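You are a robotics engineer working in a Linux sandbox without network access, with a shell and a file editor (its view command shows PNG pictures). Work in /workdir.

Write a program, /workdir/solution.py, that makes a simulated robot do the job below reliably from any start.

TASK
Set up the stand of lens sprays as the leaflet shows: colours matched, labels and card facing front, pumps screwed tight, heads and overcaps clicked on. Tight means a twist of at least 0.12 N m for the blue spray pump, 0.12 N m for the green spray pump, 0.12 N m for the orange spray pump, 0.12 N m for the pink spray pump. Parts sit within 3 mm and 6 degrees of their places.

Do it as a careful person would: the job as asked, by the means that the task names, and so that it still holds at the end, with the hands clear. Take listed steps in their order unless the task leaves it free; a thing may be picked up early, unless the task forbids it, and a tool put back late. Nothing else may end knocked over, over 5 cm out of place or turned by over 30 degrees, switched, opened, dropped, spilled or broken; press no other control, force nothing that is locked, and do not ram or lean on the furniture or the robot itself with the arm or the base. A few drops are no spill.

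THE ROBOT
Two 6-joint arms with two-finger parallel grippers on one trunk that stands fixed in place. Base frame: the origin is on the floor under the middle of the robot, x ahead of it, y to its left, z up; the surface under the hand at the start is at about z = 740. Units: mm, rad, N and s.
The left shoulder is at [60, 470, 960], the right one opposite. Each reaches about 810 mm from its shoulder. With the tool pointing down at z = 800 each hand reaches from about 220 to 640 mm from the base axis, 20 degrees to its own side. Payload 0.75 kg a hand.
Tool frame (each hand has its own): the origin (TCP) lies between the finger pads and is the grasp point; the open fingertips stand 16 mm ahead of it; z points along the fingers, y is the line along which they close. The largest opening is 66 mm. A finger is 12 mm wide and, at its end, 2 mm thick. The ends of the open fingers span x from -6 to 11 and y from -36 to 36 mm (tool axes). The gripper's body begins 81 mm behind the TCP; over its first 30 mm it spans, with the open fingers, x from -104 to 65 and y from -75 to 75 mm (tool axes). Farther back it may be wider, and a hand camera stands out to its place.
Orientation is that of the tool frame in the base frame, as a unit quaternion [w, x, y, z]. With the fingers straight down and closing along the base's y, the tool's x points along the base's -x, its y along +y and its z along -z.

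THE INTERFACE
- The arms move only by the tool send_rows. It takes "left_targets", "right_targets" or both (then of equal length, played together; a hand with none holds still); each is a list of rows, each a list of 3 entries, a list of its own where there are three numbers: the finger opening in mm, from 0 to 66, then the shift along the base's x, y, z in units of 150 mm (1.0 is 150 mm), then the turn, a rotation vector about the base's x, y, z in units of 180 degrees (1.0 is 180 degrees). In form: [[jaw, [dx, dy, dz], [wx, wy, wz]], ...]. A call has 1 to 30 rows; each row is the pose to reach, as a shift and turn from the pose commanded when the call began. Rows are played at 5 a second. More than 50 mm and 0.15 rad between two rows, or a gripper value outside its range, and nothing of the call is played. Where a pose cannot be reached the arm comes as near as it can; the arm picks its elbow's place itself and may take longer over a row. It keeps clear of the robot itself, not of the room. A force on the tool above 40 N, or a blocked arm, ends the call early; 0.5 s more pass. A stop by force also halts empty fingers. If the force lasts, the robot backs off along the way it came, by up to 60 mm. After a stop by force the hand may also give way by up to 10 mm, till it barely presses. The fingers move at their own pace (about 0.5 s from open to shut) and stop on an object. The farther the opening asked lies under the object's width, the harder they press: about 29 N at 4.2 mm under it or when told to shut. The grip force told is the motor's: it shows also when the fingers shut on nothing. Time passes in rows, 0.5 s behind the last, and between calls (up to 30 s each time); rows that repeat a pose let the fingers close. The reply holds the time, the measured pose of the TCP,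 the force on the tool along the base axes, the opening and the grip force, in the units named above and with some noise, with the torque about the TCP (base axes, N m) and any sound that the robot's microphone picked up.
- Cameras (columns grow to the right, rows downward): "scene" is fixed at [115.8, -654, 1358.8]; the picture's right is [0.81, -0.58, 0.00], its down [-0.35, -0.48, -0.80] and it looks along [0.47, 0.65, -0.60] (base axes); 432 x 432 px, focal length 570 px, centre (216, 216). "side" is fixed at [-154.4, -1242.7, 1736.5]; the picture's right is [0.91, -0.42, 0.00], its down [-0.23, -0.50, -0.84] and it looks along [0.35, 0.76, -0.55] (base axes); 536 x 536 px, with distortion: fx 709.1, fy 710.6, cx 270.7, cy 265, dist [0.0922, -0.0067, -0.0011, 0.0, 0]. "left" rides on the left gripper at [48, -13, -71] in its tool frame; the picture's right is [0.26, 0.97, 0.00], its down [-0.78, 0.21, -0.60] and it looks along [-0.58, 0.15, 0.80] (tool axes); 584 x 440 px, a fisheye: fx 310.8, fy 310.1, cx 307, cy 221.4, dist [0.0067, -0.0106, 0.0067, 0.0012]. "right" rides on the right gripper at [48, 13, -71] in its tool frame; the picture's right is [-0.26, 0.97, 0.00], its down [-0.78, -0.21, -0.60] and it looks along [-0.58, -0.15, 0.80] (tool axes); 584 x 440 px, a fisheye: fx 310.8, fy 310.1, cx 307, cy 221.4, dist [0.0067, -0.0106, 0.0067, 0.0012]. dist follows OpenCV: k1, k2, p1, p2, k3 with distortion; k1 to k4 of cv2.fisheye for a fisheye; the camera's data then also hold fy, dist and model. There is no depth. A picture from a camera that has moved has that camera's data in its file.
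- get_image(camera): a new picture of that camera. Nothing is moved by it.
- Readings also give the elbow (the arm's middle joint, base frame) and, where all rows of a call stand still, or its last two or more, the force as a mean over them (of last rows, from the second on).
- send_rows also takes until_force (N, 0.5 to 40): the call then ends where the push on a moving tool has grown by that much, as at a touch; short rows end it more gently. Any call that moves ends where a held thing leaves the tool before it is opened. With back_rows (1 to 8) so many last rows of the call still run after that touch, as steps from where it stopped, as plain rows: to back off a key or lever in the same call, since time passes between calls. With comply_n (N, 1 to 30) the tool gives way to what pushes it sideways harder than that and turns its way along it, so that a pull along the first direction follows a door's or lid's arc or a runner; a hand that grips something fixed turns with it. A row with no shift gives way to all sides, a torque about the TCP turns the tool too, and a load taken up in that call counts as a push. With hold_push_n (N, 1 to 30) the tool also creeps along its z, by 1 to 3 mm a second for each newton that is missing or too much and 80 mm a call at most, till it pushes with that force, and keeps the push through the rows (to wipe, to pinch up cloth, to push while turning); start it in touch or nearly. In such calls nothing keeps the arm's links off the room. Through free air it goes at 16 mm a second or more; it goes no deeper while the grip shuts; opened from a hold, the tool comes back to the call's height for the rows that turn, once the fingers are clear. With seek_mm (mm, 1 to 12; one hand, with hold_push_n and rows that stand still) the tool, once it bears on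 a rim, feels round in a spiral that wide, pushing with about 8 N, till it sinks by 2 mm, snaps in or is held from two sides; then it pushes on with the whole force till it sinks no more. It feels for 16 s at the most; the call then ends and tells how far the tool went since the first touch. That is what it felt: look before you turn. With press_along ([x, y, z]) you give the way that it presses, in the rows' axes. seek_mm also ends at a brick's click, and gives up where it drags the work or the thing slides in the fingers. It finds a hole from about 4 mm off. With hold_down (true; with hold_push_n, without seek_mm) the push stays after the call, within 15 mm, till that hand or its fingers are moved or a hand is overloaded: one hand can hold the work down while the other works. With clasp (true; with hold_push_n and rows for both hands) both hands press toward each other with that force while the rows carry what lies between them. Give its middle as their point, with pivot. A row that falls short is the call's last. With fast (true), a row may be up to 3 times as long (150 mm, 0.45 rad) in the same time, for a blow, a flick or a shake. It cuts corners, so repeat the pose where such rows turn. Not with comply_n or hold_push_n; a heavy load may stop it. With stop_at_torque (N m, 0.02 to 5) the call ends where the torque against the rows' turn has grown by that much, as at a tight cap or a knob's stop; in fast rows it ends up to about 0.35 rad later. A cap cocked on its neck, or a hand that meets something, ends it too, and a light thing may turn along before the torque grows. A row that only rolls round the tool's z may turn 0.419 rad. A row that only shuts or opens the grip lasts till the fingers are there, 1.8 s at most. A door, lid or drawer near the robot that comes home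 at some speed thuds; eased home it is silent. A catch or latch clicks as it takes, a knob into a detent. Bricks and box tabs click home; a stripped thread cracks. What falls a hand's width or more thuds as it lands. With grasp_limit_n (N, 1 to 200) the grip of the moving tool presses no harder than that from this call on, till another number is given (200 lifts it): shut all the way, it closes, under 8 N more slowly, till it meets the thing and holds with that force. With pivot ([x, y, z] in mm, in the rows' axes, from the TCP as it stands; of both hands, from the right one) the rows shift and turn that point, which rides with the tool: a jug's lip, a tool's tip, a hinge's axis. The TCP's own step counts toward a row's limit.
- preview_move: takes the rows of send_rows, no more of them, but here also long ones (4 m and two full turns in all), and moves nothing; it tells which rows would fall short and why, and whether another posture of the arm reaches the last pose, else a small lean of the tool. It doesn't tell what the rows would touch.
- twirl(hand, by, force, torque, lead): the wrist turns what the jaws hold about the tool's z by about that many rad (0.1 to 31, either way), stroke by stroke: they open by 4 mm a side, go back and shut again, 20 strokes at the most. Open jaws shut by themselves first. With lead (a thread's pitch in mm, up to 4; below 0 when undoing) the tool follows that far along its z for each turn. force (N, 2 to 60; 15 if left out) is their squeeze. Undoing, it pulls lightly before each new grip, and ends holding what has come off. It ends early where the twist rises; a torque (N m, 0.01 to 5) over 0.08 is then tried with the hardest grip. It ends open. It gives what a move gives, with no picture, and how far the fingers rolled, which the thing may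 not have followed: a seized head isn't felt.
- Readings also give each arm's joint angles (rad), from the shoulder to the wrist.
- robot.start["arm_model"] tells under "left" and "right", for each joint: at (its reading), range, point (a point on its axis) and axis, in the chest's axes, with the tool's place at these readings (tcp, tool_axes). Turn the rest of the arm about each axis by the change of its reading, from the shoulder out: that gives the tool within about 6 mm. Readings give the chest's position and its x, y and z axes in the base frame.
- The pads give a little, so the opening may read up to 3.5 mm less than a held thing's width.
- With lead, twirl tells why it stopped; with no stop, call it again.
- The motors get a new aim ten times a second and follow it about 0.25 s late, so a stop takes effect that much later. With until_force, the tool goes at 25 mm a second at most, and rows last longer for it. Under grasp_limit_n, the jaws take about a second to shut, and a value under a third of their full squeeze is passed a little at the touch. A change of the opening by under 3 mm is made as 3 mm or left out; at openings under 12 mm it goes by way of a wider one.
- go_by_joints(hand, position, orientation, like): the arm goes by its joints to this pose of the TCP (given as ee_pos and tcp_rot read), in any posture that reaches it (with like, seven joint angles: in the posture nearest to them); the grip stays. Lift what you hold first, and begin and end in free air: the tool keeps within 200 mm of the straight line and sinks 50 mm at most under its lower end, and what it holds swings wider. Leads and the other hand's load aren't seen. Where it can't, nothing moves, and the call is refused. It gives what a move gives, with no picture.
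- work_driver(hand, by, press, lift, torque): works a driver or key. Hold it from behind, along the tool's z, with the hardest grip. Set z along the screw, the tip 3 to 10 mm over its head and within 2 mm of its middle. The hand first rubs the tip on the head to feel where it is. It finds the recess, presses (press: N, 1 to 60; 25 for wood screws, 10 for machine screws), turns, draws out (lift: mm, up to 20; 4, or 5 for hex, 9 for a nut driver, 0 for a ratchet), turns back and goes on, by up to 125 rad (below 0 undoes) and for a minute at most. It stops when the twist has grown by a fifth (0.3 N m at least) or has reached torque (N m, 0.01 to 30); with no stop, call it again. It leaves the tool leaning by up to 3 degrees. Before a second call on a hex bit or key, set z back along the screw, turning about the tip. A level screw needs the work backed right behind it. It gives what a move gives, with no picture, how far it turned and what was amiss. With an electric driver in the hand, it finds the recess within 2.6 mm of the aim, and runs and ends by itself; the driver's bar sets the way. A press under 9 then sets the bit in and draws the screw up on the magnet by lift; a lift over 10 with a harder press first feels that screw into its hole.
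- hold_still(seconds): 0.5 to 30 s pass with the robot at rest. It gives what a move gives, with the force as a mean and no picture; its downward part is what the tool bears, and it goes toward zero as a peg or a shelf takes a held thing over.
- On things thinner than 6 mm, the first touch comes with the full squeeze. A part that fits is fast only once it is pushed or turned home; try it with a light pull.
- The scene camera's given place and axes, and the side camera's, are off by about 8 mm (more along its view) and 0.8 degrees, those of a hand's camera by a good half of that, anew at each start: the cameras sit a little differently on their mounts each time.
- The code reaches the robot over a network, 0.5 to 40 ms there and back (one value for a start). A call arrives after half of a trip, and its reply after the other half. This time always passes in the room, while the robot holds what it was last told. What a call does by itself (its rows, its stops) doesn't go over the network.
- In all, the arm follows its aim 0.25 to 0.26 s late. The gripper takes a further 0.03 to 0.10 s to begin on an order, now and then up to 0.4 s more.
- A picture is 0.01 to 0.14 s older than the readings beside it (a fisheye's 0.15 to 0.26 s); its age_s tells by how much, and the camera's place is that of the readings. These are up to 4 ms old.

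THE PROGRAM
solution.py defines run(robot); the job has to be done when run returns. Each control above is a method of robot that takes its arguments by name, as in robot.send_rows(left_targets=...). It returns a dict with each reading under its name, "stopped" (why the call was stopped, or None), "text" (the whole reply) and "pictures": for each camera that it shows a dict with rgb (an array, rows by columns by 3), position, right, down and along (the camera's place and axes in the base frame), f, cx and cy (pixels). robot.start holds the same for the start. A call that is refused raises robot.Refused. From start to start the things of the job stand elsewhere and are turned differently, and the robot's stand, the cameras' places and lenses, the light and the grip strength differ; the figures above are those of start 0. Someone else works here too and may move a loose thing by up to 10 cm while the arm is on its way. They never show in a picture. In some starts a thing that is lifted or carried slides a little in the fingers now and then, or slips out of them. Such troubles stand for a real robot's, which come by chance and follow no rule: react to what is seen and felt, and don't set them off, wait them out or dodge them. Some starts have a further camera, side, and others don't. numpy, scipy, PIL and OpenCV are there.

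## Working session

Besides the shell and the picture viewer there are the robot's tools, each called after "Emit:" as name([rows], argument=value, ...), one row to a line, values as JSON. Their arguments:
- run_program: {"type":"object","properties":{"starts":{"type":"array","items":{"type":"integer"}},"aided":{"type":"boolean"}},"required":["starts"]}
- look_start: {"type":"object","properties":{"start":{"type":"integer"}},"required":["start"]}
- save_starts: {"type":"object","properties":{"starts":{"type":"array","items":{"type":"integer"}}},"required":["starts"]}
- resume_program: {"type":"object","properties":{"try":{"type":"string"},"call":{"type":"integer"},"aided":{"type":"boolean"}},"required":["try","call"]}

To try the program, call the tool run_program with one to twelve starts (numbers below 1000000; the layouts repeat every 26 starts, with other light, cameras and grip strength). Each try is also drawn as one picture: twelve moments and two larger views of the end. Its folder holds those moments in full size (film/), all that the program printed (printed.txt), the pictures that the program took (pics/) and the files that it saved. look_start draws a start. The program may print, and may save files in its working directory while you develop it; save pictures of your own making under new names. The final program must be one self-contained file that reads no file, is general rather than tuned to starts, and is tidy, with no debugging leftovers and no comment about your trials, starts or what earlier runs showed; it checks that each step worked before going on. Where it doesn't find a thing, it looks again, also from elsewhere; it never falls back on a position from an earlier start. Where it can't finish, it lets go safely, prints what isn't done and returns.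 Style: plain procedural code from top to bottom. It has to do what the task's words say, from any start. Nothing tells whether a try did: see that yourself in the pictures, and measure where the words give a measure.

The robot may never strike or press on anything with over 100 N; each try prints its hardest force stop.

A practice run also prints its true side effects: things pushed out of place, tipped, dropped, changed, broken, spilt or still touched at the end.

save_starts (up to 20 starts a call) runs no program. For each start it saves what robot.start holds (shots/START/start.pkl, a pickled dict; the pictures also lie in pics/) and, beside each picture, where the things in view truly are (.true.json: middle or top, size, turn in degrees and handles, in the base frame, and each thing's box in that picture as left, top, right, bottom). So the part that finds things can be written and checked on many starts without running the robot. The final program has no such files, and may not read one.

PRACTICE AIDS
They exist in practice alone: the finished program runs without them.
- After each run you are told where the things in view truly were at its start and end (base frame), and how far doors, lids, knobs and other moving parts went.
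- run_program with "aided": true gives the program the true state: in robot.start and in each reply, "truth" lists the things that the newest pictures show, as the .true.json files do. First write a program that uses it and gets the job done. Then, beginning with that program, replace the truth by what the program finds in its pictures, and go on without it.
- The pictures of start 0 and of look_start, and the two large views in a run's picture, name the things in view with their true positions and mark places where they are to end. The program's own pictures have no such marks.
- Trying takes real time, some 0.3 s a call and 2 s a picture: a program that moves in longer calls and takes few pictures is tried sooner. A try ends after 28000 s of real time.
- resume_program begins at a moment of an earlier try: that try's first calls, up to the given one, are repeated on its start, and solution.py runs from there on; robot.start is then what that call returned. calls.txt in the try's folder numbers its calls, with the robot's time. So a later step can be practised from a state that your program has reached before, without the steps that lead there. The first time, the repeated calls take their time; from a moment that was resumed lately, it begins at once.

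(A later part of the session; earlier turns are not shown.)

```bash
cd /workdir && cat src/b_move.py src/c_cam.py
```

```text
# ---------------------------------------------------------------- moving the soft arms
# Joint angles here are true ones: the reading plus the calibrated offset. The motors' aim
# lies beyond them by the sag under gravity, the friction and a bias that is learnt on the way.

FRICTION = np.array([0.0012, 0.012, 0.005, 0.0035, 0.005, 0.003])
STIFFNESS = np.array([400.0, 250, 220, 150, 100, 20]) * 1000


def call(name, **arguments):
    try:
        reply = getattr(STATE["robot"], name)(**arguments)
    except STATE["robot"].Refused as refusal:
        raise Failed(f"{name} was refused: {refusal}")
    if "left_ee_pos" in reply:
        STATE["reading"] = reply
    STATE["snaps"] += "heard: snap" in reply["text"]
    return reply


def read_arm(hand, reading):
    """Joint angles and tool pose as the motors report them."""
    q = np.array(reading[hand + "_joint angles"], float)[[0, 1, 3, 4, 5, 6]]
    return q, pose(reading[hand + "_ee_pos"], forward(hand, q)[:3, :3])


def joints(hand):
    return read_arm(hand, STATE["reading"])[0] + STATE["offset"][hand]


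def tool_pose(hand, reading=None):
    q, tool = read_arm(hand, reading or STATE["reading"])
    return moved(forward(hand, q + STATE["offset"][hand]), tool[:3, 3] - forward(hand, q)[:3, 3])


def opening(hand):
    return STATE["reading"][hand + "_grip_width"]


def sag(hand, q):
    tool, _, axes = linkage(hand, q)
    lever = axes @ np.cross(tool[:3, 2], -UP)
    fore = np.cos(q[1] + q[2] - np.pi / 2)
    return np.array([0, 16 * (np.sin(q[1] + ELBOW_BEND) + 0.6 * fore + 0.15 * lever[1]),
                     7 * (fore + 0.25 * lever[2]), 10 * lever[3], 6 * lever[4], 0]) / 1000


def play(hand, aims, jaw=None, pace=30.0, rest=0, **options):
    """Takes the motors' aim through joint angles, at so many mm a row."""
    if jaw is not None:
        STATE["jaw"][hand] = float(np.clip(jaw, 0, 66))
    path = [STATE["aim"][hand]]
    for aim in aims:
        line = np.linspace(path[-1], aim, 9)
        tools = forward(hand, line)
        turns = norm(rotvec(tools[1:, :3, :3] @ tools[:-1, :3, :3].swapaxes(1, 2)))
        rows = max(8 * norm(np.diff(tools[:, :3, 3], axis=0)).max() / pace, 8 * turns.max() / 0.12,
                   np.abs(aim - path[-1]).max() / 0.15, 1)
        path += list(np.linspace(path[-1], aim, int(np.ceil(rows)) + 1)[1:])
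    path = path[1:] + [path[-1]] * rest
    for part in np.array_split(np.array(path), (len(path) + 23) // 24):
        begin, tools = forward(hand, STATE["aim"][hand]), forward(hand, part)
        shifts = (tools[:, :3, 3] - begin[:3, 3]) / 150
        turns = rotvec(tools[:, :3, :3] @ begin[:3, :3].T) / np.pi
        rows = [[STATE["jaw"][hand], s.tolist(), t.tolist()] for s, t in zip(shifts, turns)]
        reply = call("send_rows", **{hand + "_targets": rows}, **options)
        if reply["stopped"] or "out of reach" in reply["text"]:
            resume(hand)
            raise Failed(f"the {hand} arm was stopped: {reply['stopped'] or 'out of reach'}")
        STATE["aim"][hand] = part[-1]


def resume(hand):
    """Gives the motors a known aim, at the place where the arm is."""
    q = joints(hand)
    aim = q - STATE["offset"][hand] - sag(hand, q) + STATE["bias"][hand]
    aim[2] = max(aim[2], 0.3)
    tool = forward(hand, aim)
    call("go_by_joints", hand=hand, position=tool[:3, 3].tolist(),
         orientation=np.roll(Rotation.from_matrix(tool[:3, :3]).as_quat(), 1).tolist(),
         like=np.insert(aim, 2, 0).tolist())
    STATE["aim"][hand], STATE["drag"][hand] = aim, np.zeros(6)


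def drive(hand, path, force=None, point=None, **options):
    """Goes through true joint angles; with a force, the arm leans on a point with it."""
    aims, last, drag = [], joints(hand), STATE["drag"][hand]
    for q in path:
        drag = np.where(np.abs(q - last) > 0.0012, np.sign(q - last), drag)
        aim = q - STATE["offset"][hand] - sag(hand, q) + FRICTION * drag + STATE["bias"][hand]
        if force is not None:
            aim = aim + jacobian(hand, q, point)[:3].T @ force / STIFFNESS
        aims.append(aim)
        last = q
    STATE["drag"][hand] = drag
    play(hand, aims, **options)


def learn_bias(hand):
    """After a move in free air: what the aim holds beyond sag and friction."""
    q = joints(hand)
    bias = STATE["aim"][hand] - q + STATE["offset"][hand] + sag(hand, q) - FRICTION * STATE["drag"][hand]
    STATE["bias"][hand] = np.clip(bias, -0.035, 0.035)


def line_to(hand, goal, step=12.0):
    """Joint angles along the straight way to a tool pose."""
    begin = tool_pose(hand)
    shift, twist = goal[:3, 3] - begin[:3, 3], rotvec(goal[:3, :3] @ begin[:3, :3].T)
    share = np.linspace(0, 1, int(max(norm(shift) / step, norm(twist) / 0.1)) + 2)[1:, None]
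    tools = pose(begin[:3, 3] + share * shift, spin(share * twist) @ begin[:3, :3])
    if joint_room(hand, tools).min() < -0.1:
        raise Failed(f"the {hand} arm cannot reach along its way")
    return solve_joints(hand, tools)


def slide(hand, goal, step=12.0, **options):
    drive(hand, line_to(hand, goal, step), **options)
    learn_bias(hand)


def miss_at(hand, goal, spot, height=None):
    """How far a spot of the tool, and the tool's turn, are off a goal once the shoulder has swung it to a height."""
    tool = tool_pose(hand)
    miss = np.r_[apply(tool, spot) - apply(goal, spot), rotvec(tool[:3, :3] @ goal[:3, :3].T)]
    swing = jacobian(hand, joints(hand), apply(tool, spot))[:, 1]
    return miss if height is None else miss + swing * (height - miss[2]) / swing[2]


def steer(hand, spot, miss, drop, follow):
    """One small step: the shoulder drops, the other joints follow by their own measure, the light ones undo a miss."""
    slopes, light = jacobian(hand, joints(hand), apply(tool_pose(hand), spot)), [0, 3, 4, 5]
    weight, change = np.r_[3, 3, 0.5, np.full(3, 70.0)], np.zeros(6)
    part = slopes[:, light] * weight[:, None]
    change[light] = -np.linalg.solve(part.T @ part + 150 * np.eye(4), part.T @ (miss * weight * (1, 1, 0, 1, 1, 1)))
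    change += np.linalg.solve(slopes, -np.r_[UP, 0, 0, 0]) * (follow, drop, follow, follow, follow, follow)
    drag = np.where(np.abs(change) > (0.0003, 0.0003, np.inf, 0.0008, 0.0008, 0.003), np.sign(change), STATE["drag"][hand])
    aim = STATE["aim"][hand] + change + 0.7 * FRICTION * (drag - STATE["drag"][hand])
    STEERS.append([hand, change, STATE["drag"][hand], drag, aim - STATE["aim"][hand], joints(hand), tool_pose(hand)])
    STATE["drag"][hand] = drag
    play(hand, [aim], pace=4)
    STEERS[-1] += [joints(hand), tool_pose(hand)]


def descend(hand, goal, spot, entry=0.0, lowest=0.0, step=4.0, within=0.45):
    """Lowers a spot of the tool along the plumb line through its goal, steering it to the entry.

    It bears on something when it lags more than the sticky shoulder usually makes it.
    Returns the height over the goal at which it ends.
    """
    lag, usual, waited, snaps, hover = 0.0, None, 0, STATE["snaps"], max(entry + 2, lowest)
    level = height = miss_at(hand, goal, spot)[2]
    trace = []
    for _ in range(60):
        near, guided = entry - 1.5 < height < entry + 5, height < entry - 0.5
        miss = miss_at(hand, goal, spot, entry if near else level)
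        astray = not guided and norm(miss[:2]) > within
        wait = astray and height < hover + 1.5 and waited < 7
        bears = lag - (4.0 if usual is None else usual) > (4.5 if height < entry + 2 else 15)
        if bears or STATE["snaps"] > snaps or (height < lowest + 0.8 and not wait):
            break
        drop = 0 if wait else min(step, height - (hover if height > hover + 1.5 else lowest))
        follow, level = (0, entry) if near else (level - height + drop / 2, height - drop / 2)
        steer(hand, spot, 0.8 * miss * astray, drop, follow)
        sunk = height - miss_at(hand, goal, spot)[2]
        if drop and sunk > max(0.4 * drop, 0.9):
            usual = max(lag, lag + drop - sunk, -np.inf if usual is None else usual)
        lag, waited, height = lag + (drop - sunk) * (drop > 0), waited + wait, height - sunk
        trace.append("(%.1f)%.1f/%.1f" % (norm(miss[:2]), drop, sunk))
    note("    desc", " ".join(trace), miss[:2], round(height, 1), "STOP" * bool(bears))
    return height


def lift(hand, height):
    """Draws the hand straight up; no joint is sent on ahead of those that stick."""
    begin = tool_pose(hand)
    drive(hand, line_to(hand, moved(begin, 4 * UP)), pace=4)
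    for _ in range(int(height / 5) + 7):
        risen = (tool_pose(hand) - begin)[2, 3]
        note("   lift", (tool_pose(hand) - begin)[:3, 3], rotvec(tool_pose(hand)[:3, :3] @ begin[:3, :3].T) / DEG)
        if risen > height - 3:
            return learn_bias(hand)
        play(hand, [STATE["aim"][hand] + 0.85 * (solve_joints(hand, moved(begin, (risen + 7) * UP)) - joints(hand))], pace=4)
    raise Failed(f"the {hand} hand's load is stuck")


def set_jaw(hand, jaw, **options):
    play(hand, [], jaw=jaw, rest=3, **options)


def take_over(robot):
    STATE.update(robot=robot, reading=robot.start, things={}, lens={}, snaps=0)
    for name, size in (("offset", 6), ("mount", 6), ("aim", 6), ("drag", 6), ("bias", 6)):
        STATE[name] = {hand: np.zeros(size) for hand in HANDS}
    STATE["jaw"] = {hand: 66.0 for hand in HANDS}
    for hand in HANDS:
        resume(hand)


# ---------------------------------------------------------------- cameras

def make_view(hand, picture, reading):
    """A hand camera's picture together with the arm's readings at that moment."""
    q, tool = read_arm(hand, reading)
    left, _, right = np.linalg.svd(np.array([picture["right"], picture["down"], picture["along"]]).T)
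    view = {"hand": hand, "rgb": np.asarray(picture["rgb"], np.uint8), "q": q,
            "slip": tool[:3, 3] - forward(hand, q)[:3, 3],
            "mount": inverse(tool) @ pose(picture["position"], left @ right),
            "focal": np.array([picture["f"], picture["fy"]]),
            "middle": np.array([picture["cx"], picture["cy"]]), "dist": np.asarray(picture["dist"]),
            "hands": {h: (tool_pose(h, reading), reading[h + "_grip_width"]) for h in HANDS}}
    place_view(view, STATE["offset"][hand], STATE["mount"][hand])
    return view


def camera_pose(view, offset, mount):
    tool = moved(forward(view["hand"], view["q"] + offset), view["slip"])
    return tool, tool @ pose(view["mount"][:3, 3] + mount[:3], spin(mount[3:]) @ view["mount"][:3, :3])


def place_view(view, offset, mount):
    tool, view["eye"] = camera_pose(view, offset, mount)
    view["hands"][view["hand"]] = (tool, view["hands"][view["hand"]][1])


def look(hand):
    picture = call("get_image", camera=hand)["pictures"][hand]
    return make_view(hand, picture, STATE["reading"])


def bent_angle(view, angle):
    k = view["dist"]
    return 1 + angle ** 2 * (k[0] + angle ** 2 * (k[1] + angle ** 2 * (k[2] + angle ** 2 * k[3])))


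def project(view, points):
    """Pixels of points of the base frame."""
    local = (points - view["eye"][:3, 3]) @ view["eye"][:3, :3]
    angle = np.minimum(np.arctan2(norm(local[..., :2]), local[..., 2]), 1.5)
    return view["middle"] + view["focal"] * unit(local[..., :2]) * (angle * bent_angle(view, angle))[..., None]


def local_rays(view, pixels):
    flat = (np.asarray(pixels, float) - view["middle"]) / view["focal"]
    angle = norm(flat)
    for _ in range(5):
        angle = norm(flat) / bent_angle(view, angle)
    return np.concatenate([unit(flat) * np.sin(angle)[..., None], np.cos(angle)[..., None]], -1)


def rays(view, pixels):
    return local_rays(view, pixels) @ view["eye"][:3, :3].T


def on_level(view, pixels, height):
    """Where the rays through pixels meet a level plane."""
    ray, eye = rays(view, pixels), view["eye"][:3, 3]
    return eye + ray * ((height - eye[2]) / np.minimum(ray[..., 2], -1e-3))[..., None]


def in_picture(view, pixels, margin=2):
    rows, columns = view["rgb"].shape[:2]
    return ((pixels >= margin) & (pixels <= (columns - 1 - margin, rows - 1 - margin))).all(-1) & (
        norm((pixels - view["middle"]) / view["focal"]) < 1.05)


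def sample(image, pixels):
    """Interpolated values of an image at pixels."""
    flat = np.asarray(pixels, np.float32).reshape(-1, 2)
    padded = np.resize(flat, (len(flat) // 1000 + 1, 1000, 2))
    values = cv2.remap(image, padded, None, cv2.INTER_LINEAR)
    return values.reshape((-1,) + image.shape[2:])[:len(flat)].reshape(np.shape(pixels)[:-1] + image.shape[2:])


# ---------------------------------------------------------------- self-calibration
# The readings are off by an angle at each joint, and each camera sits a little askew.
# Both are found by bundle adjustment over picture features seen from many postures.

def feature_tracks(views):
    """For features seen in three pictures or more: picture number, feature number and ray."""
    sift = cv2.SIFT_create(nfeatures=1200, contrastThreshold=0.015)
    pixels, marks = [], []
    for view in views:
        points, described = sift.detectAndCompute(cv2.cvtColor(view["rgb"], cv2.COLOR_RGB2GRAY), None)
        pixels.append(np.array([point.pt for point in points]) - 0.25)
        marks.append(np.sqrt(described / described.sum(1, keepdims=True)))
    first = np.cumsum([0] + [len(p) for p in pixels])
    world = [rays(view, p) for view, p in zip(views, pixels)]
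    links = []
    for i in range(len(views)):
        for j in range(i):
            gap = np.sqrt(np.maximum(2 - 2 * marks[i] @ marks[j].T, 0))
            b, two = gap.argmin(1), np.partition(gap, 1, axis=1)
            a = np.nonzero((two[:, 0] < 0.72 * two[:, 1]) & (gap.argmin(0)[b] == np.arange(len(b))))[0]
            b = b[a]
            base = unit(views[i]["eye"][:3, 3] - views[j]["eye"][:3, 3])
            across = np.abs((unit(np.cross(base, world[i][a])) * world[j][b]).sum(1))
            keep = (across < 0.1) & (norm(pixels[i][a] - pixels[j][b]) > 4)
            if keep.sum() >= 10:
                links.append(np.c_[a + first[i], b + first[j]][keep])
    if not links:
        raise Failed("the pictures have too little in common to calibrate the arms")
    links = np.vstack(links)
    graph = sparse.coo_matrix((np.ones(len(links)), links.T), shape=(first[-1],) * 2)
    track = connected_components(graph, directed=False)[1]
    shot = np.repeat(np.arange(len(views)), np.diff(first))
    counts = np.zeros((track.max() + 1, len(views)), int)
    np.add.at(counts, (track, shot), 1)
    keep = ((counts.sum(1) >= 3) & (counts.max(1) == 1))[track]
    seen = np.vstack([local_rays(view, p) for view, p in zip(views, pixels)])
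    return shot[keep], np.unique(track[keep], return_inverse=True)[1], seen[keep]


def calibrate(views):
    """Finds joint offsets and camera mounts; returns the features' places in the base frame."""
    shot, track, seen = feature_tracks(views)
    count, total = len(views), track.max() + 1
    spread = np.r_[np.tile([.015, .008, .008, .04, .025, .03, .25, .25, .25, .002, .002, .003], 2),
                   np.tile([.25, .25, .25, .0008, .0008, .0008], count)]
    unknown = np.zeros(len(spread))

    def eye(number, values):
        own = values[12 * HANDS.index(views[number]["hand"]):][:12]
        frame = camera_pose(views[number], own[:6], STATE["mount"][views[number]["hand"]] + own[6:])[1]
        wobble = values[24 + 6 * number:][:6]
        return pose(frame[:3, 3] + wobble[:3], spin(wobble[3:]) @ frame[:3, :3])

    for step in range(22):
        eyes = np.array([eye(i, unknown) for i in range(count)])
        chain = np.zeros((6 * count, len(unknown)))
        chain[:, 24:] = np.eye(6 * count)
        for i in range(count):
            for k in 12 * HANDS.index(views[i]["hand"]) + np.arange(12):
                nudged = eye(i, unknown + 1e-5 * (np.arange(len(unknown)) == k))
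                chain[6 * i:6 * i + 6, k] = np.r_[nudged[:3, 3] - eyes[i, :3, 3],
                                                  rotvec(nudged[:3, :3] @ eyes[i, :3, :3].T)] / 1e-5
        origin, ray = eyes[shot, :3, 3], np.einsum("nij,nj->ni", eyes[shot, :3, :3], seen)
        across = np.eye(3) - ray[:, :, None] * ray[:, None]
        scale, weight = max(0.05 * 0.75 ** step, 0.0015), np.ones(len(shot))
        for _ in range(4):
            hold, pull = np.zeros((total, 3, 3)) + 1e-12 * np.eye(3), np.zeros((total, 3))
            np.add.at(hold, track, across * weight[:, None, None])
            np.add.at(pull, track, np.einsum("nij,nj->ni", across, origin) * weight[:, None])
            points = np.linalg.solve(hold, pull[..., None])[..., 0]
            far, miss = norm(points[track] - origin), unit(points[track] - origin) - ray
            trust = (far > 80) / (1 + (norm(miss) / scale) ** 2) ** 2
            weight = trust / (far + 1) ** 2 + 1e-12
        root = np.sqrt(trust)[:, None, None] / max(scale, 0.002)
        by_point = across / (far[:, None, None] + 1) * root
        by_eye = np.concatenate([-by_point, -np.cross(ray[:, None], np.eye(3)) * root], 2)
        lines = np.arange(len(shot) + 1)
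        of_eye = sparse.bsr_matrix((by_eye, shot, lines), shape=(3 * len(shot), 6 * count)).tocsr()
        of_point = sparse.bsr_matrix((by_point, track, lines), shape=(3 * len(shot), 3 * total)).tocsr()
        blocks = np.zeros((total, 3, 3)) + 1e-6 * np.eye(3)
        np.add.at(blocks, track, by_point.swapaxes(1, 2) @ by_point)
        loose = sparse.bsr_matrix((np.linalg.inv(blocks), np.arange(total), np.arange(total + 1))).tocsr()
        mixed, error = of_eye.T @ of_point, (miss * root[:, 0]).ravel()
        normal = chain.T @ (of_eye.T @ of_eye - mixed @ loose @ mixed.T).toarray() @ chain
        slope = chain.T @ (of_eye.T @ error - mixed @ (loose @ (of_point.T @ error)))
        unknown -= np.linalg.solve(normal + np.diag(spread ** -2.0), slope + unknown / spread ** 2)
    good = norm(miss) < 0.004
    for number, hand in enumerate(HANDS):
        if good[np.array([view["hand"] == hand for view in views])[shot]].sum() < 200:
            raise Failed(f"the {hand} arm could not be calibrated")
    eyes = [eye(number, unknown) for number in range(count)]
    for number, hand in enumerate(HANDS):
        STATE["offset"][hand] = unknown[12 * number:][:6]
        STATE["mount"][hand] = STATE["mount"][hand] + unknown[12 * number + 6:][:6]
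    for view, frame in zip(views, eyes):
        place_view(view, STATE["offset"][view["hand"]], STATE["mount"][view["hand"]])
        view["eye"] = frame
    return points[np.bincount(track, good) >= 3]
```

```bash
cd /workdir && cat src/d_shape.py src/e_see.py src/f_plan.py
```

```text
# ---------------------------------------------------------------- shapes
# A thing is a dict with its kind, its colour and its pose: in the base frame, or in the tool
# frame of the hand that holds it. Its own z points up and its front faces its own -x.

COLOURS = ("blue", "green", "orange", "pink")
FIXED = ("mat", "stand", "holder", "fixtures")
POCKETS = {colour: np.array([-14.5, 90 - 60 * k, 10]) for k, colour in enumerate(COLOURS)}
SLOT, GROOVE = np.array([30.5, 0, 10]), np.array([120.0, 160, 0])


def solid(corners, paint=None, rounding=0.0):
    """A convex solid: corners, face planes, and points on its edges with both faces' normals."""
    corners = np.asarray(corners, float)
    hull, edges = ConvexHull(corners), []
    normals = hull.equations[:, :3]
    for face, neighbours in enumerate(hull.neighbors):
        for k, other in enumerate(neighbours):
            if other > face and normals[face] @ normals[other] < 0.9999:
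                a, b = corners[np.delete(hull.simplices[face], k)]
                count = int(np.ceil(norm(b - a) ** 0.75 / 1.6))
                edges += [[a + (b - a) * (i + 0.5) / count, unit(b - a), normals[face], normals[other]]
                          for i in range(count)]
    middle = (corners.min(0) + corners.max(0)) / 2
    return {"corners": corners, "planes": np.unique(hull.equations.round(4), axis=0), "paint": paint, "rounding": rounding,
            "edges": np.array(edges), "middle": middle, "radius": norm(corners - middle).max()}


def block(half_x, half_y, low, high, corner=0.0, paint=None, rounding=0.0, at=(0, 0)):
    """An upright prism with rounded corners: one radius, or one for each corner."""
    angles = (np.arange(24) + 0.5) * 15 * DEG
    ring, corner = np.c_[np.cos(angles), np.sin(angles)], np.repeat(np.broadcast_to(corner, 4), 6)[:, None]
    ring = np.sign(ring) * ((half_x, half_y) - corner) + ring * corner * 1.004 + at
    return solid([[x, y, z] for x, y in np.unique(ring, axis=0) for z in (low, high)], paint, rounding)


def rod(radius, low, high, paint=None, rounding=0.0):
    return block(radius, radius, low, high, radius, paint, rounding)


def finger(side, stations):
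    return solid([[x, PAD[1] + side * y, z] for z, x0, x1, y0, y1 in stations for x in (x0, x1) for y in (y0, y1)])


PAD = np.array([2.7, 0.7, 0])
FINGER = np.array([[16, -2.1, 7.6, 0, 2.65], [-20, -14.9, 15.1, 3.55, 17.4], [-36, -22, 18.5, 5, 24],
                   [-47, -27, 26, 6, 28], [-80, -24, 22, 7, 28]])
SHAPES = {
    "bottle": [block(16.7, 16.7, 0, 62, 3.8, "own"), rod(8.2, 58, 74, "own")],
    "pump": [rod(12.55, 0, 14.8, "own", 1.6), rod(8.95, 10, 20.1, "own", 1.8), rod(1.95, 20.1, 29.9, "white", 1.7),
             rod(1.5, -50, 3, "white")],
    "head": [block(6.65, 6.65, 0, 14.1, (3.2, 3.2, 6.65, 6.65), "own"),
             solid(rod(2.15, 6.4, 6.8)["corners"] @ turn(1, np.pi / 2) + 9.5 * UP, "white")],
    "cap": [rod(11, 0, 26.8, "own")],
    "card": [block(1.5, 110, 0, 170)] + [block(0.1, 24.4, 24, 117.3, 0, colour, at=(-1.6, 53.75 * (1.5 - k)))
                                         for k, colour in enumerate(COLOURS)],
    "stand": [block(44.8, 134.9, 0, 30, 6, "dark"), block(1.9, 110.5, 28.4, 28.5, 0, "shade", at=SLOT[:2])] + [
        block(17.4, 17.4, 28.4, 28.5, 0, "shade", at=place[:2]) for place in POCKETS.values()],
    "holder": [block(14.8, 122, 0, 18, at=GROOVE[:2]), block(1.85, 110.3, 17.9, 18, 0, "shade", at=GROOVE[:2])],
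    "fixtures": [block(20, 120, 0, 56, at=(117, -168)), block(30, 400, -10, 290, at=(185, -335)),
                 block(170, 150, -10, 60, at=(-25, -480)), block(20, 900, -10, 600, at=(305, 0))],
    "mat": [block(171, 295, -9, 0, at=(-24, 0)), block(600, 900, -30, -9)],
}
FINGERS = {side: [finger(side, FINGER[:3]), finger(side, FINGER[2:])] for side in (-1, 1)}


def place_of(thing, view=None):
    """A thing's pose in the base frame, now or when a picture was taken."""
    if not thing.get("hand"):
        return thing["pose"]
    return (view["hands"][thing["hand"]][0] if view else tool_pose(thing["hand"])) @ thing["pose"]


def riders(base):
    """The things that sit on a base, and those that sit on them."""
    seated = [thing for thing in STATE["things"].values() if thing.get("base") is base]
    return seated + [top for thing in seated for top in riders(thing)]


def put(thing, frame):
    """Gives a thing a new pose; its riders go along."""
    change = frame @ inverse(thing["pose"])
    for rider in riders(thing):
        rider["pose"] = change @ rider["pose"]
    thing["pose"] = frame


def paint_of(thing, part):
    return thing["colour"] if part["paint"] == "own" else part["paint"]


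def crossing(part, frame, eye, points, grow):
    """Where lines from an eye (0) through points (1) enter a solid; infinite if they miss it."""
    back = inverse(frame)
    start, way = apply(back, eye), (points - eye) @ back[:3, :3].T
    if norm(np.cross(part["middle"] - start, unit(way))).min() > part["radius"] + grow:
        return np.full(len(points), np.inf)
    gap, speed = part["planes"] @ np.append(start, 1) - grow, way @ part["planes"][:, :3].T + 1e-9
    enter = np.where(speed < 0, -gap / speed, 0).max(1)
    return np.where(enter < np.where(speed > 0, -gap / speed, np.inf).min(1), enter, np.inf)


def among(item, items):
    return any(item is other for other in items)


def in_sight(view, points, things=(), part=None, paint=None):
    """Which points neither fingers nor things hide; the given things, or this part of them, don't count.

    With a paint, things of that paint also hide the points that lie before them.
    """
    eye, clear = view["eye"][:3, 3], np.ones(len(points), bool)
    if not len(points):
        return clear
    reached = 1 - 1.5 / norm(points - eye)
    for tool, jaw in view["hands"].values():
        for side, pieces in FINGERS.items():
            for piece in pieces:
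                clear &= crossing(piece, tool @ pose((0, side * jaw / 2, 0)), eye, points, 1.0) > 1
    for other in STATE["things"].values():
        for piece in SHAPES[other["kind"]] if other["kind"] != "mat" else ():
            if piece["paint"] == "shade":
                continue
            if not among(other, things) or (part is not None and piece is not part):
                alike = paint is not None and paint_of(other, piece) == paint
                enter = crossing(piece, place_of(other, view), eye, points, 3.0 if alike else 0.4)
                clear &= np.isinf(enter) if alike else enter > reached
    return clear
# ---------------------------------------------------------------- measuring things in pictures

HUES = {"blue": (222, 32, 0.35), "green": (125, 48, 0.3), "orange": (22, 13, 0.68), "pink": (335, 30, 0.33)}


def ramp(values, middle, width):
    return np.clip((values - middle) / width + 0.5, 0, 1)


def likeness(rgb, paint):
    """How much colours look like a paint, from 0 to 1."""
    hsv = cv2.cvtColor(np.float32(rgb).reshape(-1, 1, 3) / 255, cv2.COLOR_RGB2HSV).reshape(np.shape(rgb))
    hue, strength, light = np.moveaxis(hsv, -1, 0)
    if paint == "dark":
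        return ramp(-light, -0.45, 0.2) * ramp(rgb[..., 2] + 14.0 - 0.85 * rgb[..., 0], 0, 14)
    if paint == "shade":
        return -2 * np.log(light + 0.05)
    if paint == "white":
        return ramp(-strength, -0.3, 0.25)
    middle, spread, least = HUES[paint]
    return ramp(spread - np.abs(wrap((hue - middle) * DEG)) / DEG, 0, 8) * ramp(strength, least, 0.14) * ramp(light, 0.1, 0.06)


def outline(view, thing, part, frame):
    """A part's outline as far as it shows: points in the thing's frame, pixels, outward directions."""
    points, along, first, second = np.moveaxis(part["edges"], 1, 0)
    to_eye = apply(inverse(frame), view["eye"][:3, 3]) - points
    rim = (first * to_eye).sum(1) * (second * to_eye).sum(1) < 0
    points, along, outward = points[rim], along[rim], unit(first + second)[rim]
    across = unit(np.cross(along, to_eye[rim]))
    across *= np.sign((across * outward).sum(1))[:, None]
    points = points + part["rounding"] * (outward[:, 2:] > 0) * (across - outward / (outward * first[rim]).sum(1)[:, None])
    pixels, ahead, outside = (project(view, apply(frame, p)) for p in (points, points + along, points + across))
    normals = unit((ahead - pixels)[:, ::-1] * (1, -1))
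    normals *= np.sign((normals * (outside - pixels)).sum(1))[:, None]
    keep = in_picture(view, pixels, 6)
    keep[keep] = in_sight(view, apply(frame, points[keep]), [thing], None if part["paint"] == "shade" else part)
    return points[keep], pixels[keep], normals[keep]


def find_edges(view, pixels, normals, paint, reach):
    """The three likeliest edges along each normal: how many pixels out they lie, and their worth."""
    steps = np.arange(-reach - 4, reach + 4.5)
    spots = pixels[:, None] + steps[:, None] * normals[:, None]
    line = np.mean([sample(view["rgb"], spots + aside * normals[:, None, ::-1] * (1, -1)) for aside in (-1.2, 0, 1.2)], 0)
    windows = np.lib.stride_tricks.sliding_window_view(line, 7, axis=1)
    step = norm(windows @ np.array([0, 0.35, 0.65, 0, -0.65, -0.35, 0]))
    worth = step ** 2 / (step ** 2 + (0.1 * norm(windows.mean(-1)) + 6) ** 2)
    drop = 0 if paint is None else np.lib.stride_tricks.sliding_window_view(
        likeness(line, paint), 7, axis=1) @ np.array([1, 1, 1, 0, -1, -1, -1]) / 3
    before, peak, after = step[:, :-2], step[:, 1:-1], step[:, 2:]
    worth = (worth * np.clip(0.45 + 0.55 * drop, 0, 1))[:, 1:-1] * (peak >= before) * (peak > after)
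    shifts = steps[4:-4] + np.clip(0.5 * (before - after) / np.minimum(before - 2 * peak + after, -1e-3), -0.5, 0.5)
    best = np.argsort(-worth, axis=1)[:, :3]
    return np.take_along_axis(shifts, best, 1), np.take_along_axis(worth, best, 1)


def match_edges(slopes, shifts, worths, spread, guesses, widths):
    """The unknowns that put most outline points on an edge, and the worth of each point's edge."""
    for width in widths:
        misses = shifts - (guesses @ slopes.T)[..., None]
        pulls = worths * np.exp(-0.5 * (misses / width[:, None]) ** 2)
        chosen = pulls.argmax(2)[..., None]
        pull, miss = (np.take_along_axis(values, chosen, 2)[..., 0] for values in (pulls, misses))
        weighted = slopes.T * (0.6 * pull / width ** 2)[:, None]
        merit = 0.6 * pull.sum(1) - 0.5 * ((guesses / spread) ** 2).sum(1)
        guesses = guesses + np.linalg.solve(weighted @ slopes + np.diag(spread ** -2.0), (
            (weighted * miss[:, None]).sum(2) - guesses / spread ** 2)[..., None])[..., 0]
    return guesses[merit.argmax()], pull[merit.argmax()]


def fit(thing, views, spread, reach=8.0, swivel=0.0):
    """Moves a thing with its riders till their outlines lie on the pictures' edges; returns how well they do.

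    spread: how far the pose may be off along and about each axis; swivel: and about the thing's
    own z; reach: how far to look, in mm.
    """
    if not views:
        return 0.0
    begin, middle = thing["pose"], SHAPES[thing["kind"]][0]["middle"]
    parts = [(member, part, inverse(begin) @ member["pose"])
             for member in [thing] + riders(thing) for part in SHAPES[member["kind"]]]
    sizes = np.array([view["focal"][0] / norm(apply(place_of(thing, view), middle) - view["eye"][:3, 3]) for view in views])
    play_of = [0.1 if view["hand"] == thing.get("hand") or len(views) == 1 else 0.35 for view in views]
    spread = np.maximum(np.r_[spread, swivel, 0.15, np.repeat(play_of, 3)], 1e-6)
    unknown, chance = np.zeros(len(spread)), np.random.default_rng(0)
    for span in (reach, max(reach / 3, 1.5), 1.5):
        lines = [(np.zeros((0, len(spread))), np.zeros((0, 3)), np.zeros((0, 3)), np.zeros(0))]
        for number, view in enumerate(views):
            own = slice(8 + 3 * number, 11 + 3 * number)
            frame = moved(place_of(thing, view), unknown[own])
            carrier = (frame @ inverse(thing["pose"]))[:3, :3]
            for member, part, seat in parts:
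                points, pixels, normals = outline(view, member, part, frame @ seat)
                if len(points) < 3:
                    continue
                shifts, worths = find_edges(view, pixels, normals, paint_of(member, part),
                                            int(np.clip(span * sizes[number], 3, 45)))
                points, slope = apply(seat, points), np.zeros((len(points), len(spread)))
                slope[:, own] = np.stack([((project(view, apply(frame, points) + 0.1 * axis) - pixels) * normals).sum(1) * 10
                                          for axis in np.eye(3)], 1)
                slope[:, :3] = slope[:, own] @ carrier
                slope[:, 3:6] = np.cross((points - middle) @ thing["pose"][:3, :3].T, slope[:, :3])
                slope[:, 6] = slope[:, 3:6] @ thing["pose"][:3, 2]
                shifts, slope[:, 7] = shifts + (slope @ unknown)[:, None], 1
                lines.append((slope, shifts, worths, np.full(len(points), sizes[number])))
        slopes, shifts, worths, scales = (np.concatenate(column) for column in zip(*lines))
        count = int(np.clip(12000 / (len(slopes) + 1), 2, 60)) if span == reach else 1
        guesses = np.tile(unknown, (count, 1))
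        guesses[1:, :7] += chance.normal(size=(count - 1, 7)) * spread[:7]
        widths = [np.maximum(scales * span * share, 0.8) for share in (0.3, 0.3, 0.2, 0.12, 0.07, 0.04, 0.04, 0.04)]
        unknown, pull = match_edges(slopes, shifts, worths, spread, guesses, widths)
        rot = spin(unknown[3:6]) @ begin[:3, :3] @ turn(2, unknown[6])
        put(thing, pose(apply(begin, middle) + unknown[:3] - rot @ middle, rot))
    return pull.sum() / max(len(pull), 15)


def find_mount(hand, views):
    """Finds how a camera sits on its hand from the edges of the open fingers."""
    view = dict(views[0], rgb=np.percentile([v["rgb"] for v in views], 75, axis=0).astype(np.uint8))
    (tip, back, front, _, thick), (root, far_back, far_front, far_inner, far_outer) = FINGER[:2]
    lines = [((back, 0, tip), (far_back, far_inner, root), 14), ((front, thick, tip), (far_front, far_outer, root), 14),
             ((back, 0, tip), (front, 0, tip), 5)]
    points = np.vstack([np.linspace(a, b, count + 2)[1:-1] for a, b, count in lines])
    along = np.vstack([np.tile(unit(np.subtract(b, a)), (count, 1)) for a, b, count in lines])
    points = points + (0, view["hands"][hand][1] / 2, 0)
    points, along = np.vstack([points, points * (1, -1, 1)]) + (0, PAD[1], 0), np.vstack([along, along * (1, -1, 1)])

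    def seen(mount, where):
        view["eye"] = pose(view["mount"][:3, 3] + mount[:3], spin(mount[3:6]) @ view["mount"][:3, :3])
        return project(view, where)

    mount, spread = np.zeros(7), np.array([4, 4, 6, 0.008, 0.008, 0.008, 0.2])
    for reach in (40, 25, 12, 6, 3):
        pixels = seen(mount, points)
        normals = unit((seen(mount, points + along) - pixels)[:, ::-1] * (1, -1))
        inside = np.repeat(pixels.reshape(2, -1, 2).mean(1), len(points) // 2, 0)
        normals *= np.sign(((pixels - inside) * normals).sum(1))[:, None]
        shift, worth = (values[:, 0] for values in find_edges(view, pixels, normals, "dark", reach))
        found = worth > 0.6
        slopes = np.stack([((seen(mount + step, points) - pixels) * normals).sum(1) * 1e4
                           for step in np.eye(7) * 1e-4], 1)[found] + np.eye(7)[6]
        misses = shift[found] + slopes[:, :6] @ mount[:6]
        for _ in range(5):
            weight = 6 / (1 + ((misses - slopes @ mount) / (reach / 3)) ** 2)
            mount = np.linalg.solve((slopes.T * weight) @ slopes + np.diag(spread ** -2.0), (slopes.T * weight) @ misses)
    if (np.abs(misses - slopes @ mount) < 1).sum() < 45:
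        raise Failed(f"the fingers are not found in the {hand} camera's pictures")
    STATE["mount"][hand], STATE["lens"][hand] = mount[:6], view


# ---------------------------------------------------------------- keeping clear

def hand_balls(hand, jaw):
    """Points with radii that fill a hand, in its tool frame."""
    balls = []
    for side in (-1, 1):
        for z in (16, 10, 3, -5, -13, -20, -28, -36):
            x0, x1, y0, y1 = (np.interp(-z, -FINGER[:, 0], FINGER[:, k]) for k in range(1, 5))
            balls += [[x, side * (jaw / 2 + y), z, 0] for x in (x0, (x0 + x1) / 2, x1) for y in (y0, y1)]
        balls += [[x, side * (jaw / 2 + 17), z, 12] for x in (-15, 14) for z in (-48, -66)]
    balls += [[x, y, -95, 16] for x in (-14, 10) for y in np.linspace(-61, 61, 7)]
    balls += [[-4, 0, -125, 35], [-4, 0, -165, 36], [0, 0, -205, 42], [-78, 0, -120, 31], [-45, 0, -122, 16],
              [53, 13 * SIDE[hand], -77, 14], [36, 13 * SIDE[hand], -86, 9]]
    balls = np.array(balls, float)
    return balls + np.outer(0.03 * np.maximum(-balls[:, 2], 0), (0, 0, 0, 1)) + (0, PAD[1], 0, 0)


def arm_balls(hand, q):
    """Places along the forearm, for one or many sets of joint angles."""
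    places = linkage(hand, q)[1]
    return places[..., 3:4, :] + np.linspace(0.18, 1, 6)[:, None] * (places[..., 2:3, :] - places[..., 3:4, :])


def outer_points(thing):
    """Points that cover a thing, in its own frame."""
    points = np.vstack([part["edges"][:, 0] for part in SHAPES[thing["kind"]]])
    return points[np.unique((points / 7).round(), axis=0, return_index=True)[1]]


def load_of(hand):
    return next((thing for thing in STATE["things"].values() if thing.get("hand") == hand), None)


def gaps(points, radii, skip=(), far=40.0):
    """The distance of balls from the nearest thing, up to a limit."""
    gap = np.full(points.shape[:-1], far)
    flat, radii = points.reshape(-1, 3), np.broadcast_to(radii, gap.shape).ravel()
    for thing in STATE["things"].values():
        if among(thing, skip):
            continue
        frame, parts = place_of(thing), SHAPES[thing["kind"]]
        for part in parts[:1] if thing["kind"] in ("card", "stand", "holder") else parts:
            corners = apply(frame, part["corners"])
            near = np.nonzero(np.abs(flat[:, 2] - corners[:, 2].mean()) < np.ptp(corners[:, 2]) / 2 + far + radii)[0]
            near = near[(np.abs(flat[near] - corners.mean(0)).T < np.ptp(corners, axis=0)[:, None] / 2 + far + radii[near]).all(0)]
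            planes = part["planes"] @ inverse(frame)
            depth = (flat[near] @ planes[:, :3].T + planes[:, 3]).max(1) - radii[near]
            gap.ravel()[near] = np.minimum(gap.ravel()[near], depth)
    return gap


def clearance(hand, tools, jaw=None, skip=(), loaded=True, alone=False):
    """How far the arm and its load stay from everything else, for many tool poses."""
    balls, load = hand_balls(hand, opening(hand) if jaw is None else jaw), load_of(hand)
    if load and loaded:
        balls = np.vstack([balls, np.pad(apply(load["pose"], outer_points(load)), ((0, 0), (0, 1)))])
    points = np.concatenate([apply(tools, balls[:, :3]), arm_balls(hand, solve_joints(hand, tools))], 1)
    radii = np.r_[balls[:, 3], np.full(6, 42.0)]
    gap = gaps(points, radii, tuple(skip) + (load,))
    gap = np.minimum(gap, np.maximum(points[..., 0] - 185, points[..., 2] - 870) - radii).min(1)
    if not alone:
        other = OTHER[hand]
        coarse = np.array([[0, 0, -10, 25 + opening(other) / 4], [0, 0, -50, 35 + opening(other) / 4], [0, -45, -92, 42],
                           [0, 45, -92, 42], [45, 0, -80, 28], [-75, 0, -120, 38], [0, 0, -150, 45], [0, 0, -205, 45]])
        centres = np.vstack([apply(tool_pose(other), coarse[:, :3]), arm_balls(other, joints(other))])
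        for centre, radius in zip(centres, np.r_[coarse[:, 3], np.full(6, 45.0)]):
            gap = np.minimum(gap, (norm(points - centre) - radii).min(1) - radius - 10)
    return gap


def route(hand, goal):
    """Joint angles of a clear way to a tool pose, or None."""
    begin, end = joints(hand), solve_joints(hand, goal)

    def lifted(q, height, back):
        tool = forward(hand, q)
        tool = moved(tool, height * UP + back * unit((shoulder(hand) - tool[:3, 3]) * (1, 1, 0)))
        return [] if height + back == 0 or joint_room(hand, tool) < 0 else [solve_joints(hand, tool)]

    lifts = ((0, 0), (45, 0), (100, 10), (170, 50), (70, 120))
    ways = [lifted(begin, *first) + lifted(end, *last) + [end] for first in lifts for last in lifts]
    chance = np.random.default_rng(0)
    for _ in range(40):
        via = (begin + end) / 2 + chance.normal((0, -0.35, 0.2, 0, 0, 0), (0.3, 0.25, 0.3, 0.1, 0.4, 0.3))
        if joint_room(hand, forward(hand, via)) > 0:
            ways.append(lifted(begin, 45, 0) + [via] + lifted(end, 45, 0) + [end])
    levers = np.array([600, 600, 450, 150, 200, 100])
    ways = sorted(ways, key=lambda way: norm(np.diff([begin] + way, axis=0) * levers).sum())
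    for way, growth in [(way, 0.1) for way in ways] + [(way, 0.02) for way in ways[:3] if norm((end - begin) * levers) < 250]:
        path = np.vstack([[begin]] + [np.linspace(a, b, int(norm((b - a) * levers) / 14) + 2)[1:]
                                      for a, b in zip([begin] + way, way)])
        tools = forward(hand, path)
        gap = clearance(hand, tools)
        gone = np.r_[0, np.cumsum(norm(np.diff(path, axis=0) * levers))]
        if (gap >= np.minimum(np.minimum(gap[0] + growth * gone, gap[-1] + growth * (gone[-1] - gone)), 22) - 2).all():
            return way
    return None


def travel(hand, goal, jaw=None, pace=34.0):
    way = route(hand, goal)
    if way is None:
        raise Failed(f"the {hand} arm finds no clear way")
    for q in way[:-1]:
        drive(hand, [q], pace=pace)
    drive(hand, way[-1:], jaw=jaw, pace=pace, rest=1)
    learn_bias(hand)


def park(hand):
    goal = pose((300, -430 * SIDE[hand], 1010), aimed(0, 75 * DEG))
    if load_of(hand):
        goal = pose((390, -340 * SIDE[hand], 1060), tool_pose(hand)[:3, :3])
    if norm(tool_pose(hand)[:3, 3] - goal[:3, 3]) > 30:
        travel(hand, goal)


def watch(hand, points, things=(), earlier=(), toward=None, away=150, sinking=0.0):
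    """Takes a picture of points on things from a new direction, leaving the other hand room for sinking."""
    headings, pitches, aways, slants = (grid.ravel() for grid in np.meshgrid(
        np.arange(-180, 180, 12) * DEG, np.arange(30, 116, 12) * DEG, (115, 150, 200, 270), (0.25, 0.45)))
    rots, middle, lens = aimed(headings, pitches), np.mean(points, 0), STATE["lens"][hand]
    sights = np.c_[-np.sin(slants), np.full(len(slants), -0.1 * SIDE[hand]), np.cos(slants)]
    tools = pose(middle - (rots @ (lens["mount"][:3, 3] + aways[:, None] * sights)[..., None])[..., 0], rots)
    eyes = tools @ lens["mount"]
    backs = unit(eyes[:, :3, 3] - middle)
    cost = 0.6 * norm((solve_joints(hand, tools) - joints(hand)) * (2, 2, 2, 0.6, 0.6, 0.4)) + np.abs(aways - away) / 35
    for view in earlier:
        cost += 20 * np.maximum(np.abs(backs @ unit(view["eye"][:3, 3] - middle)) - 0.45, 0) ** 2
    if toward is not None:
        cost += 8 * (1 - backs @ unit(np.asarray(toward, float)))
    order = np.argsort(cost)
    order = order[(joint_room(hand, tools[order]) > 0.06) & (tools[order, 2, 3] > MAT_TOP + 100)]
    for part in np.array_split(order, len(order) // 150 + 1):
        part = part[clearance(hand, tools[part]) > 16]
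        if len(part) and sinking:
            part = part[clearance(hand, moved(tools[part], sinking * UP)) > 10]
        for k in part:
            view = dict(lens, eye=eyes[k], hands={h: (tools[k] if h == hand else tool_pose(h), opening(h)) for h in HANDS})
            if in_picture(view, project(view, points), 25).all() and in_sight(view, points, things).all() and route(hand, tools[k]):
                travel(hand, tools[k])
                return look(hand)
    return None
```

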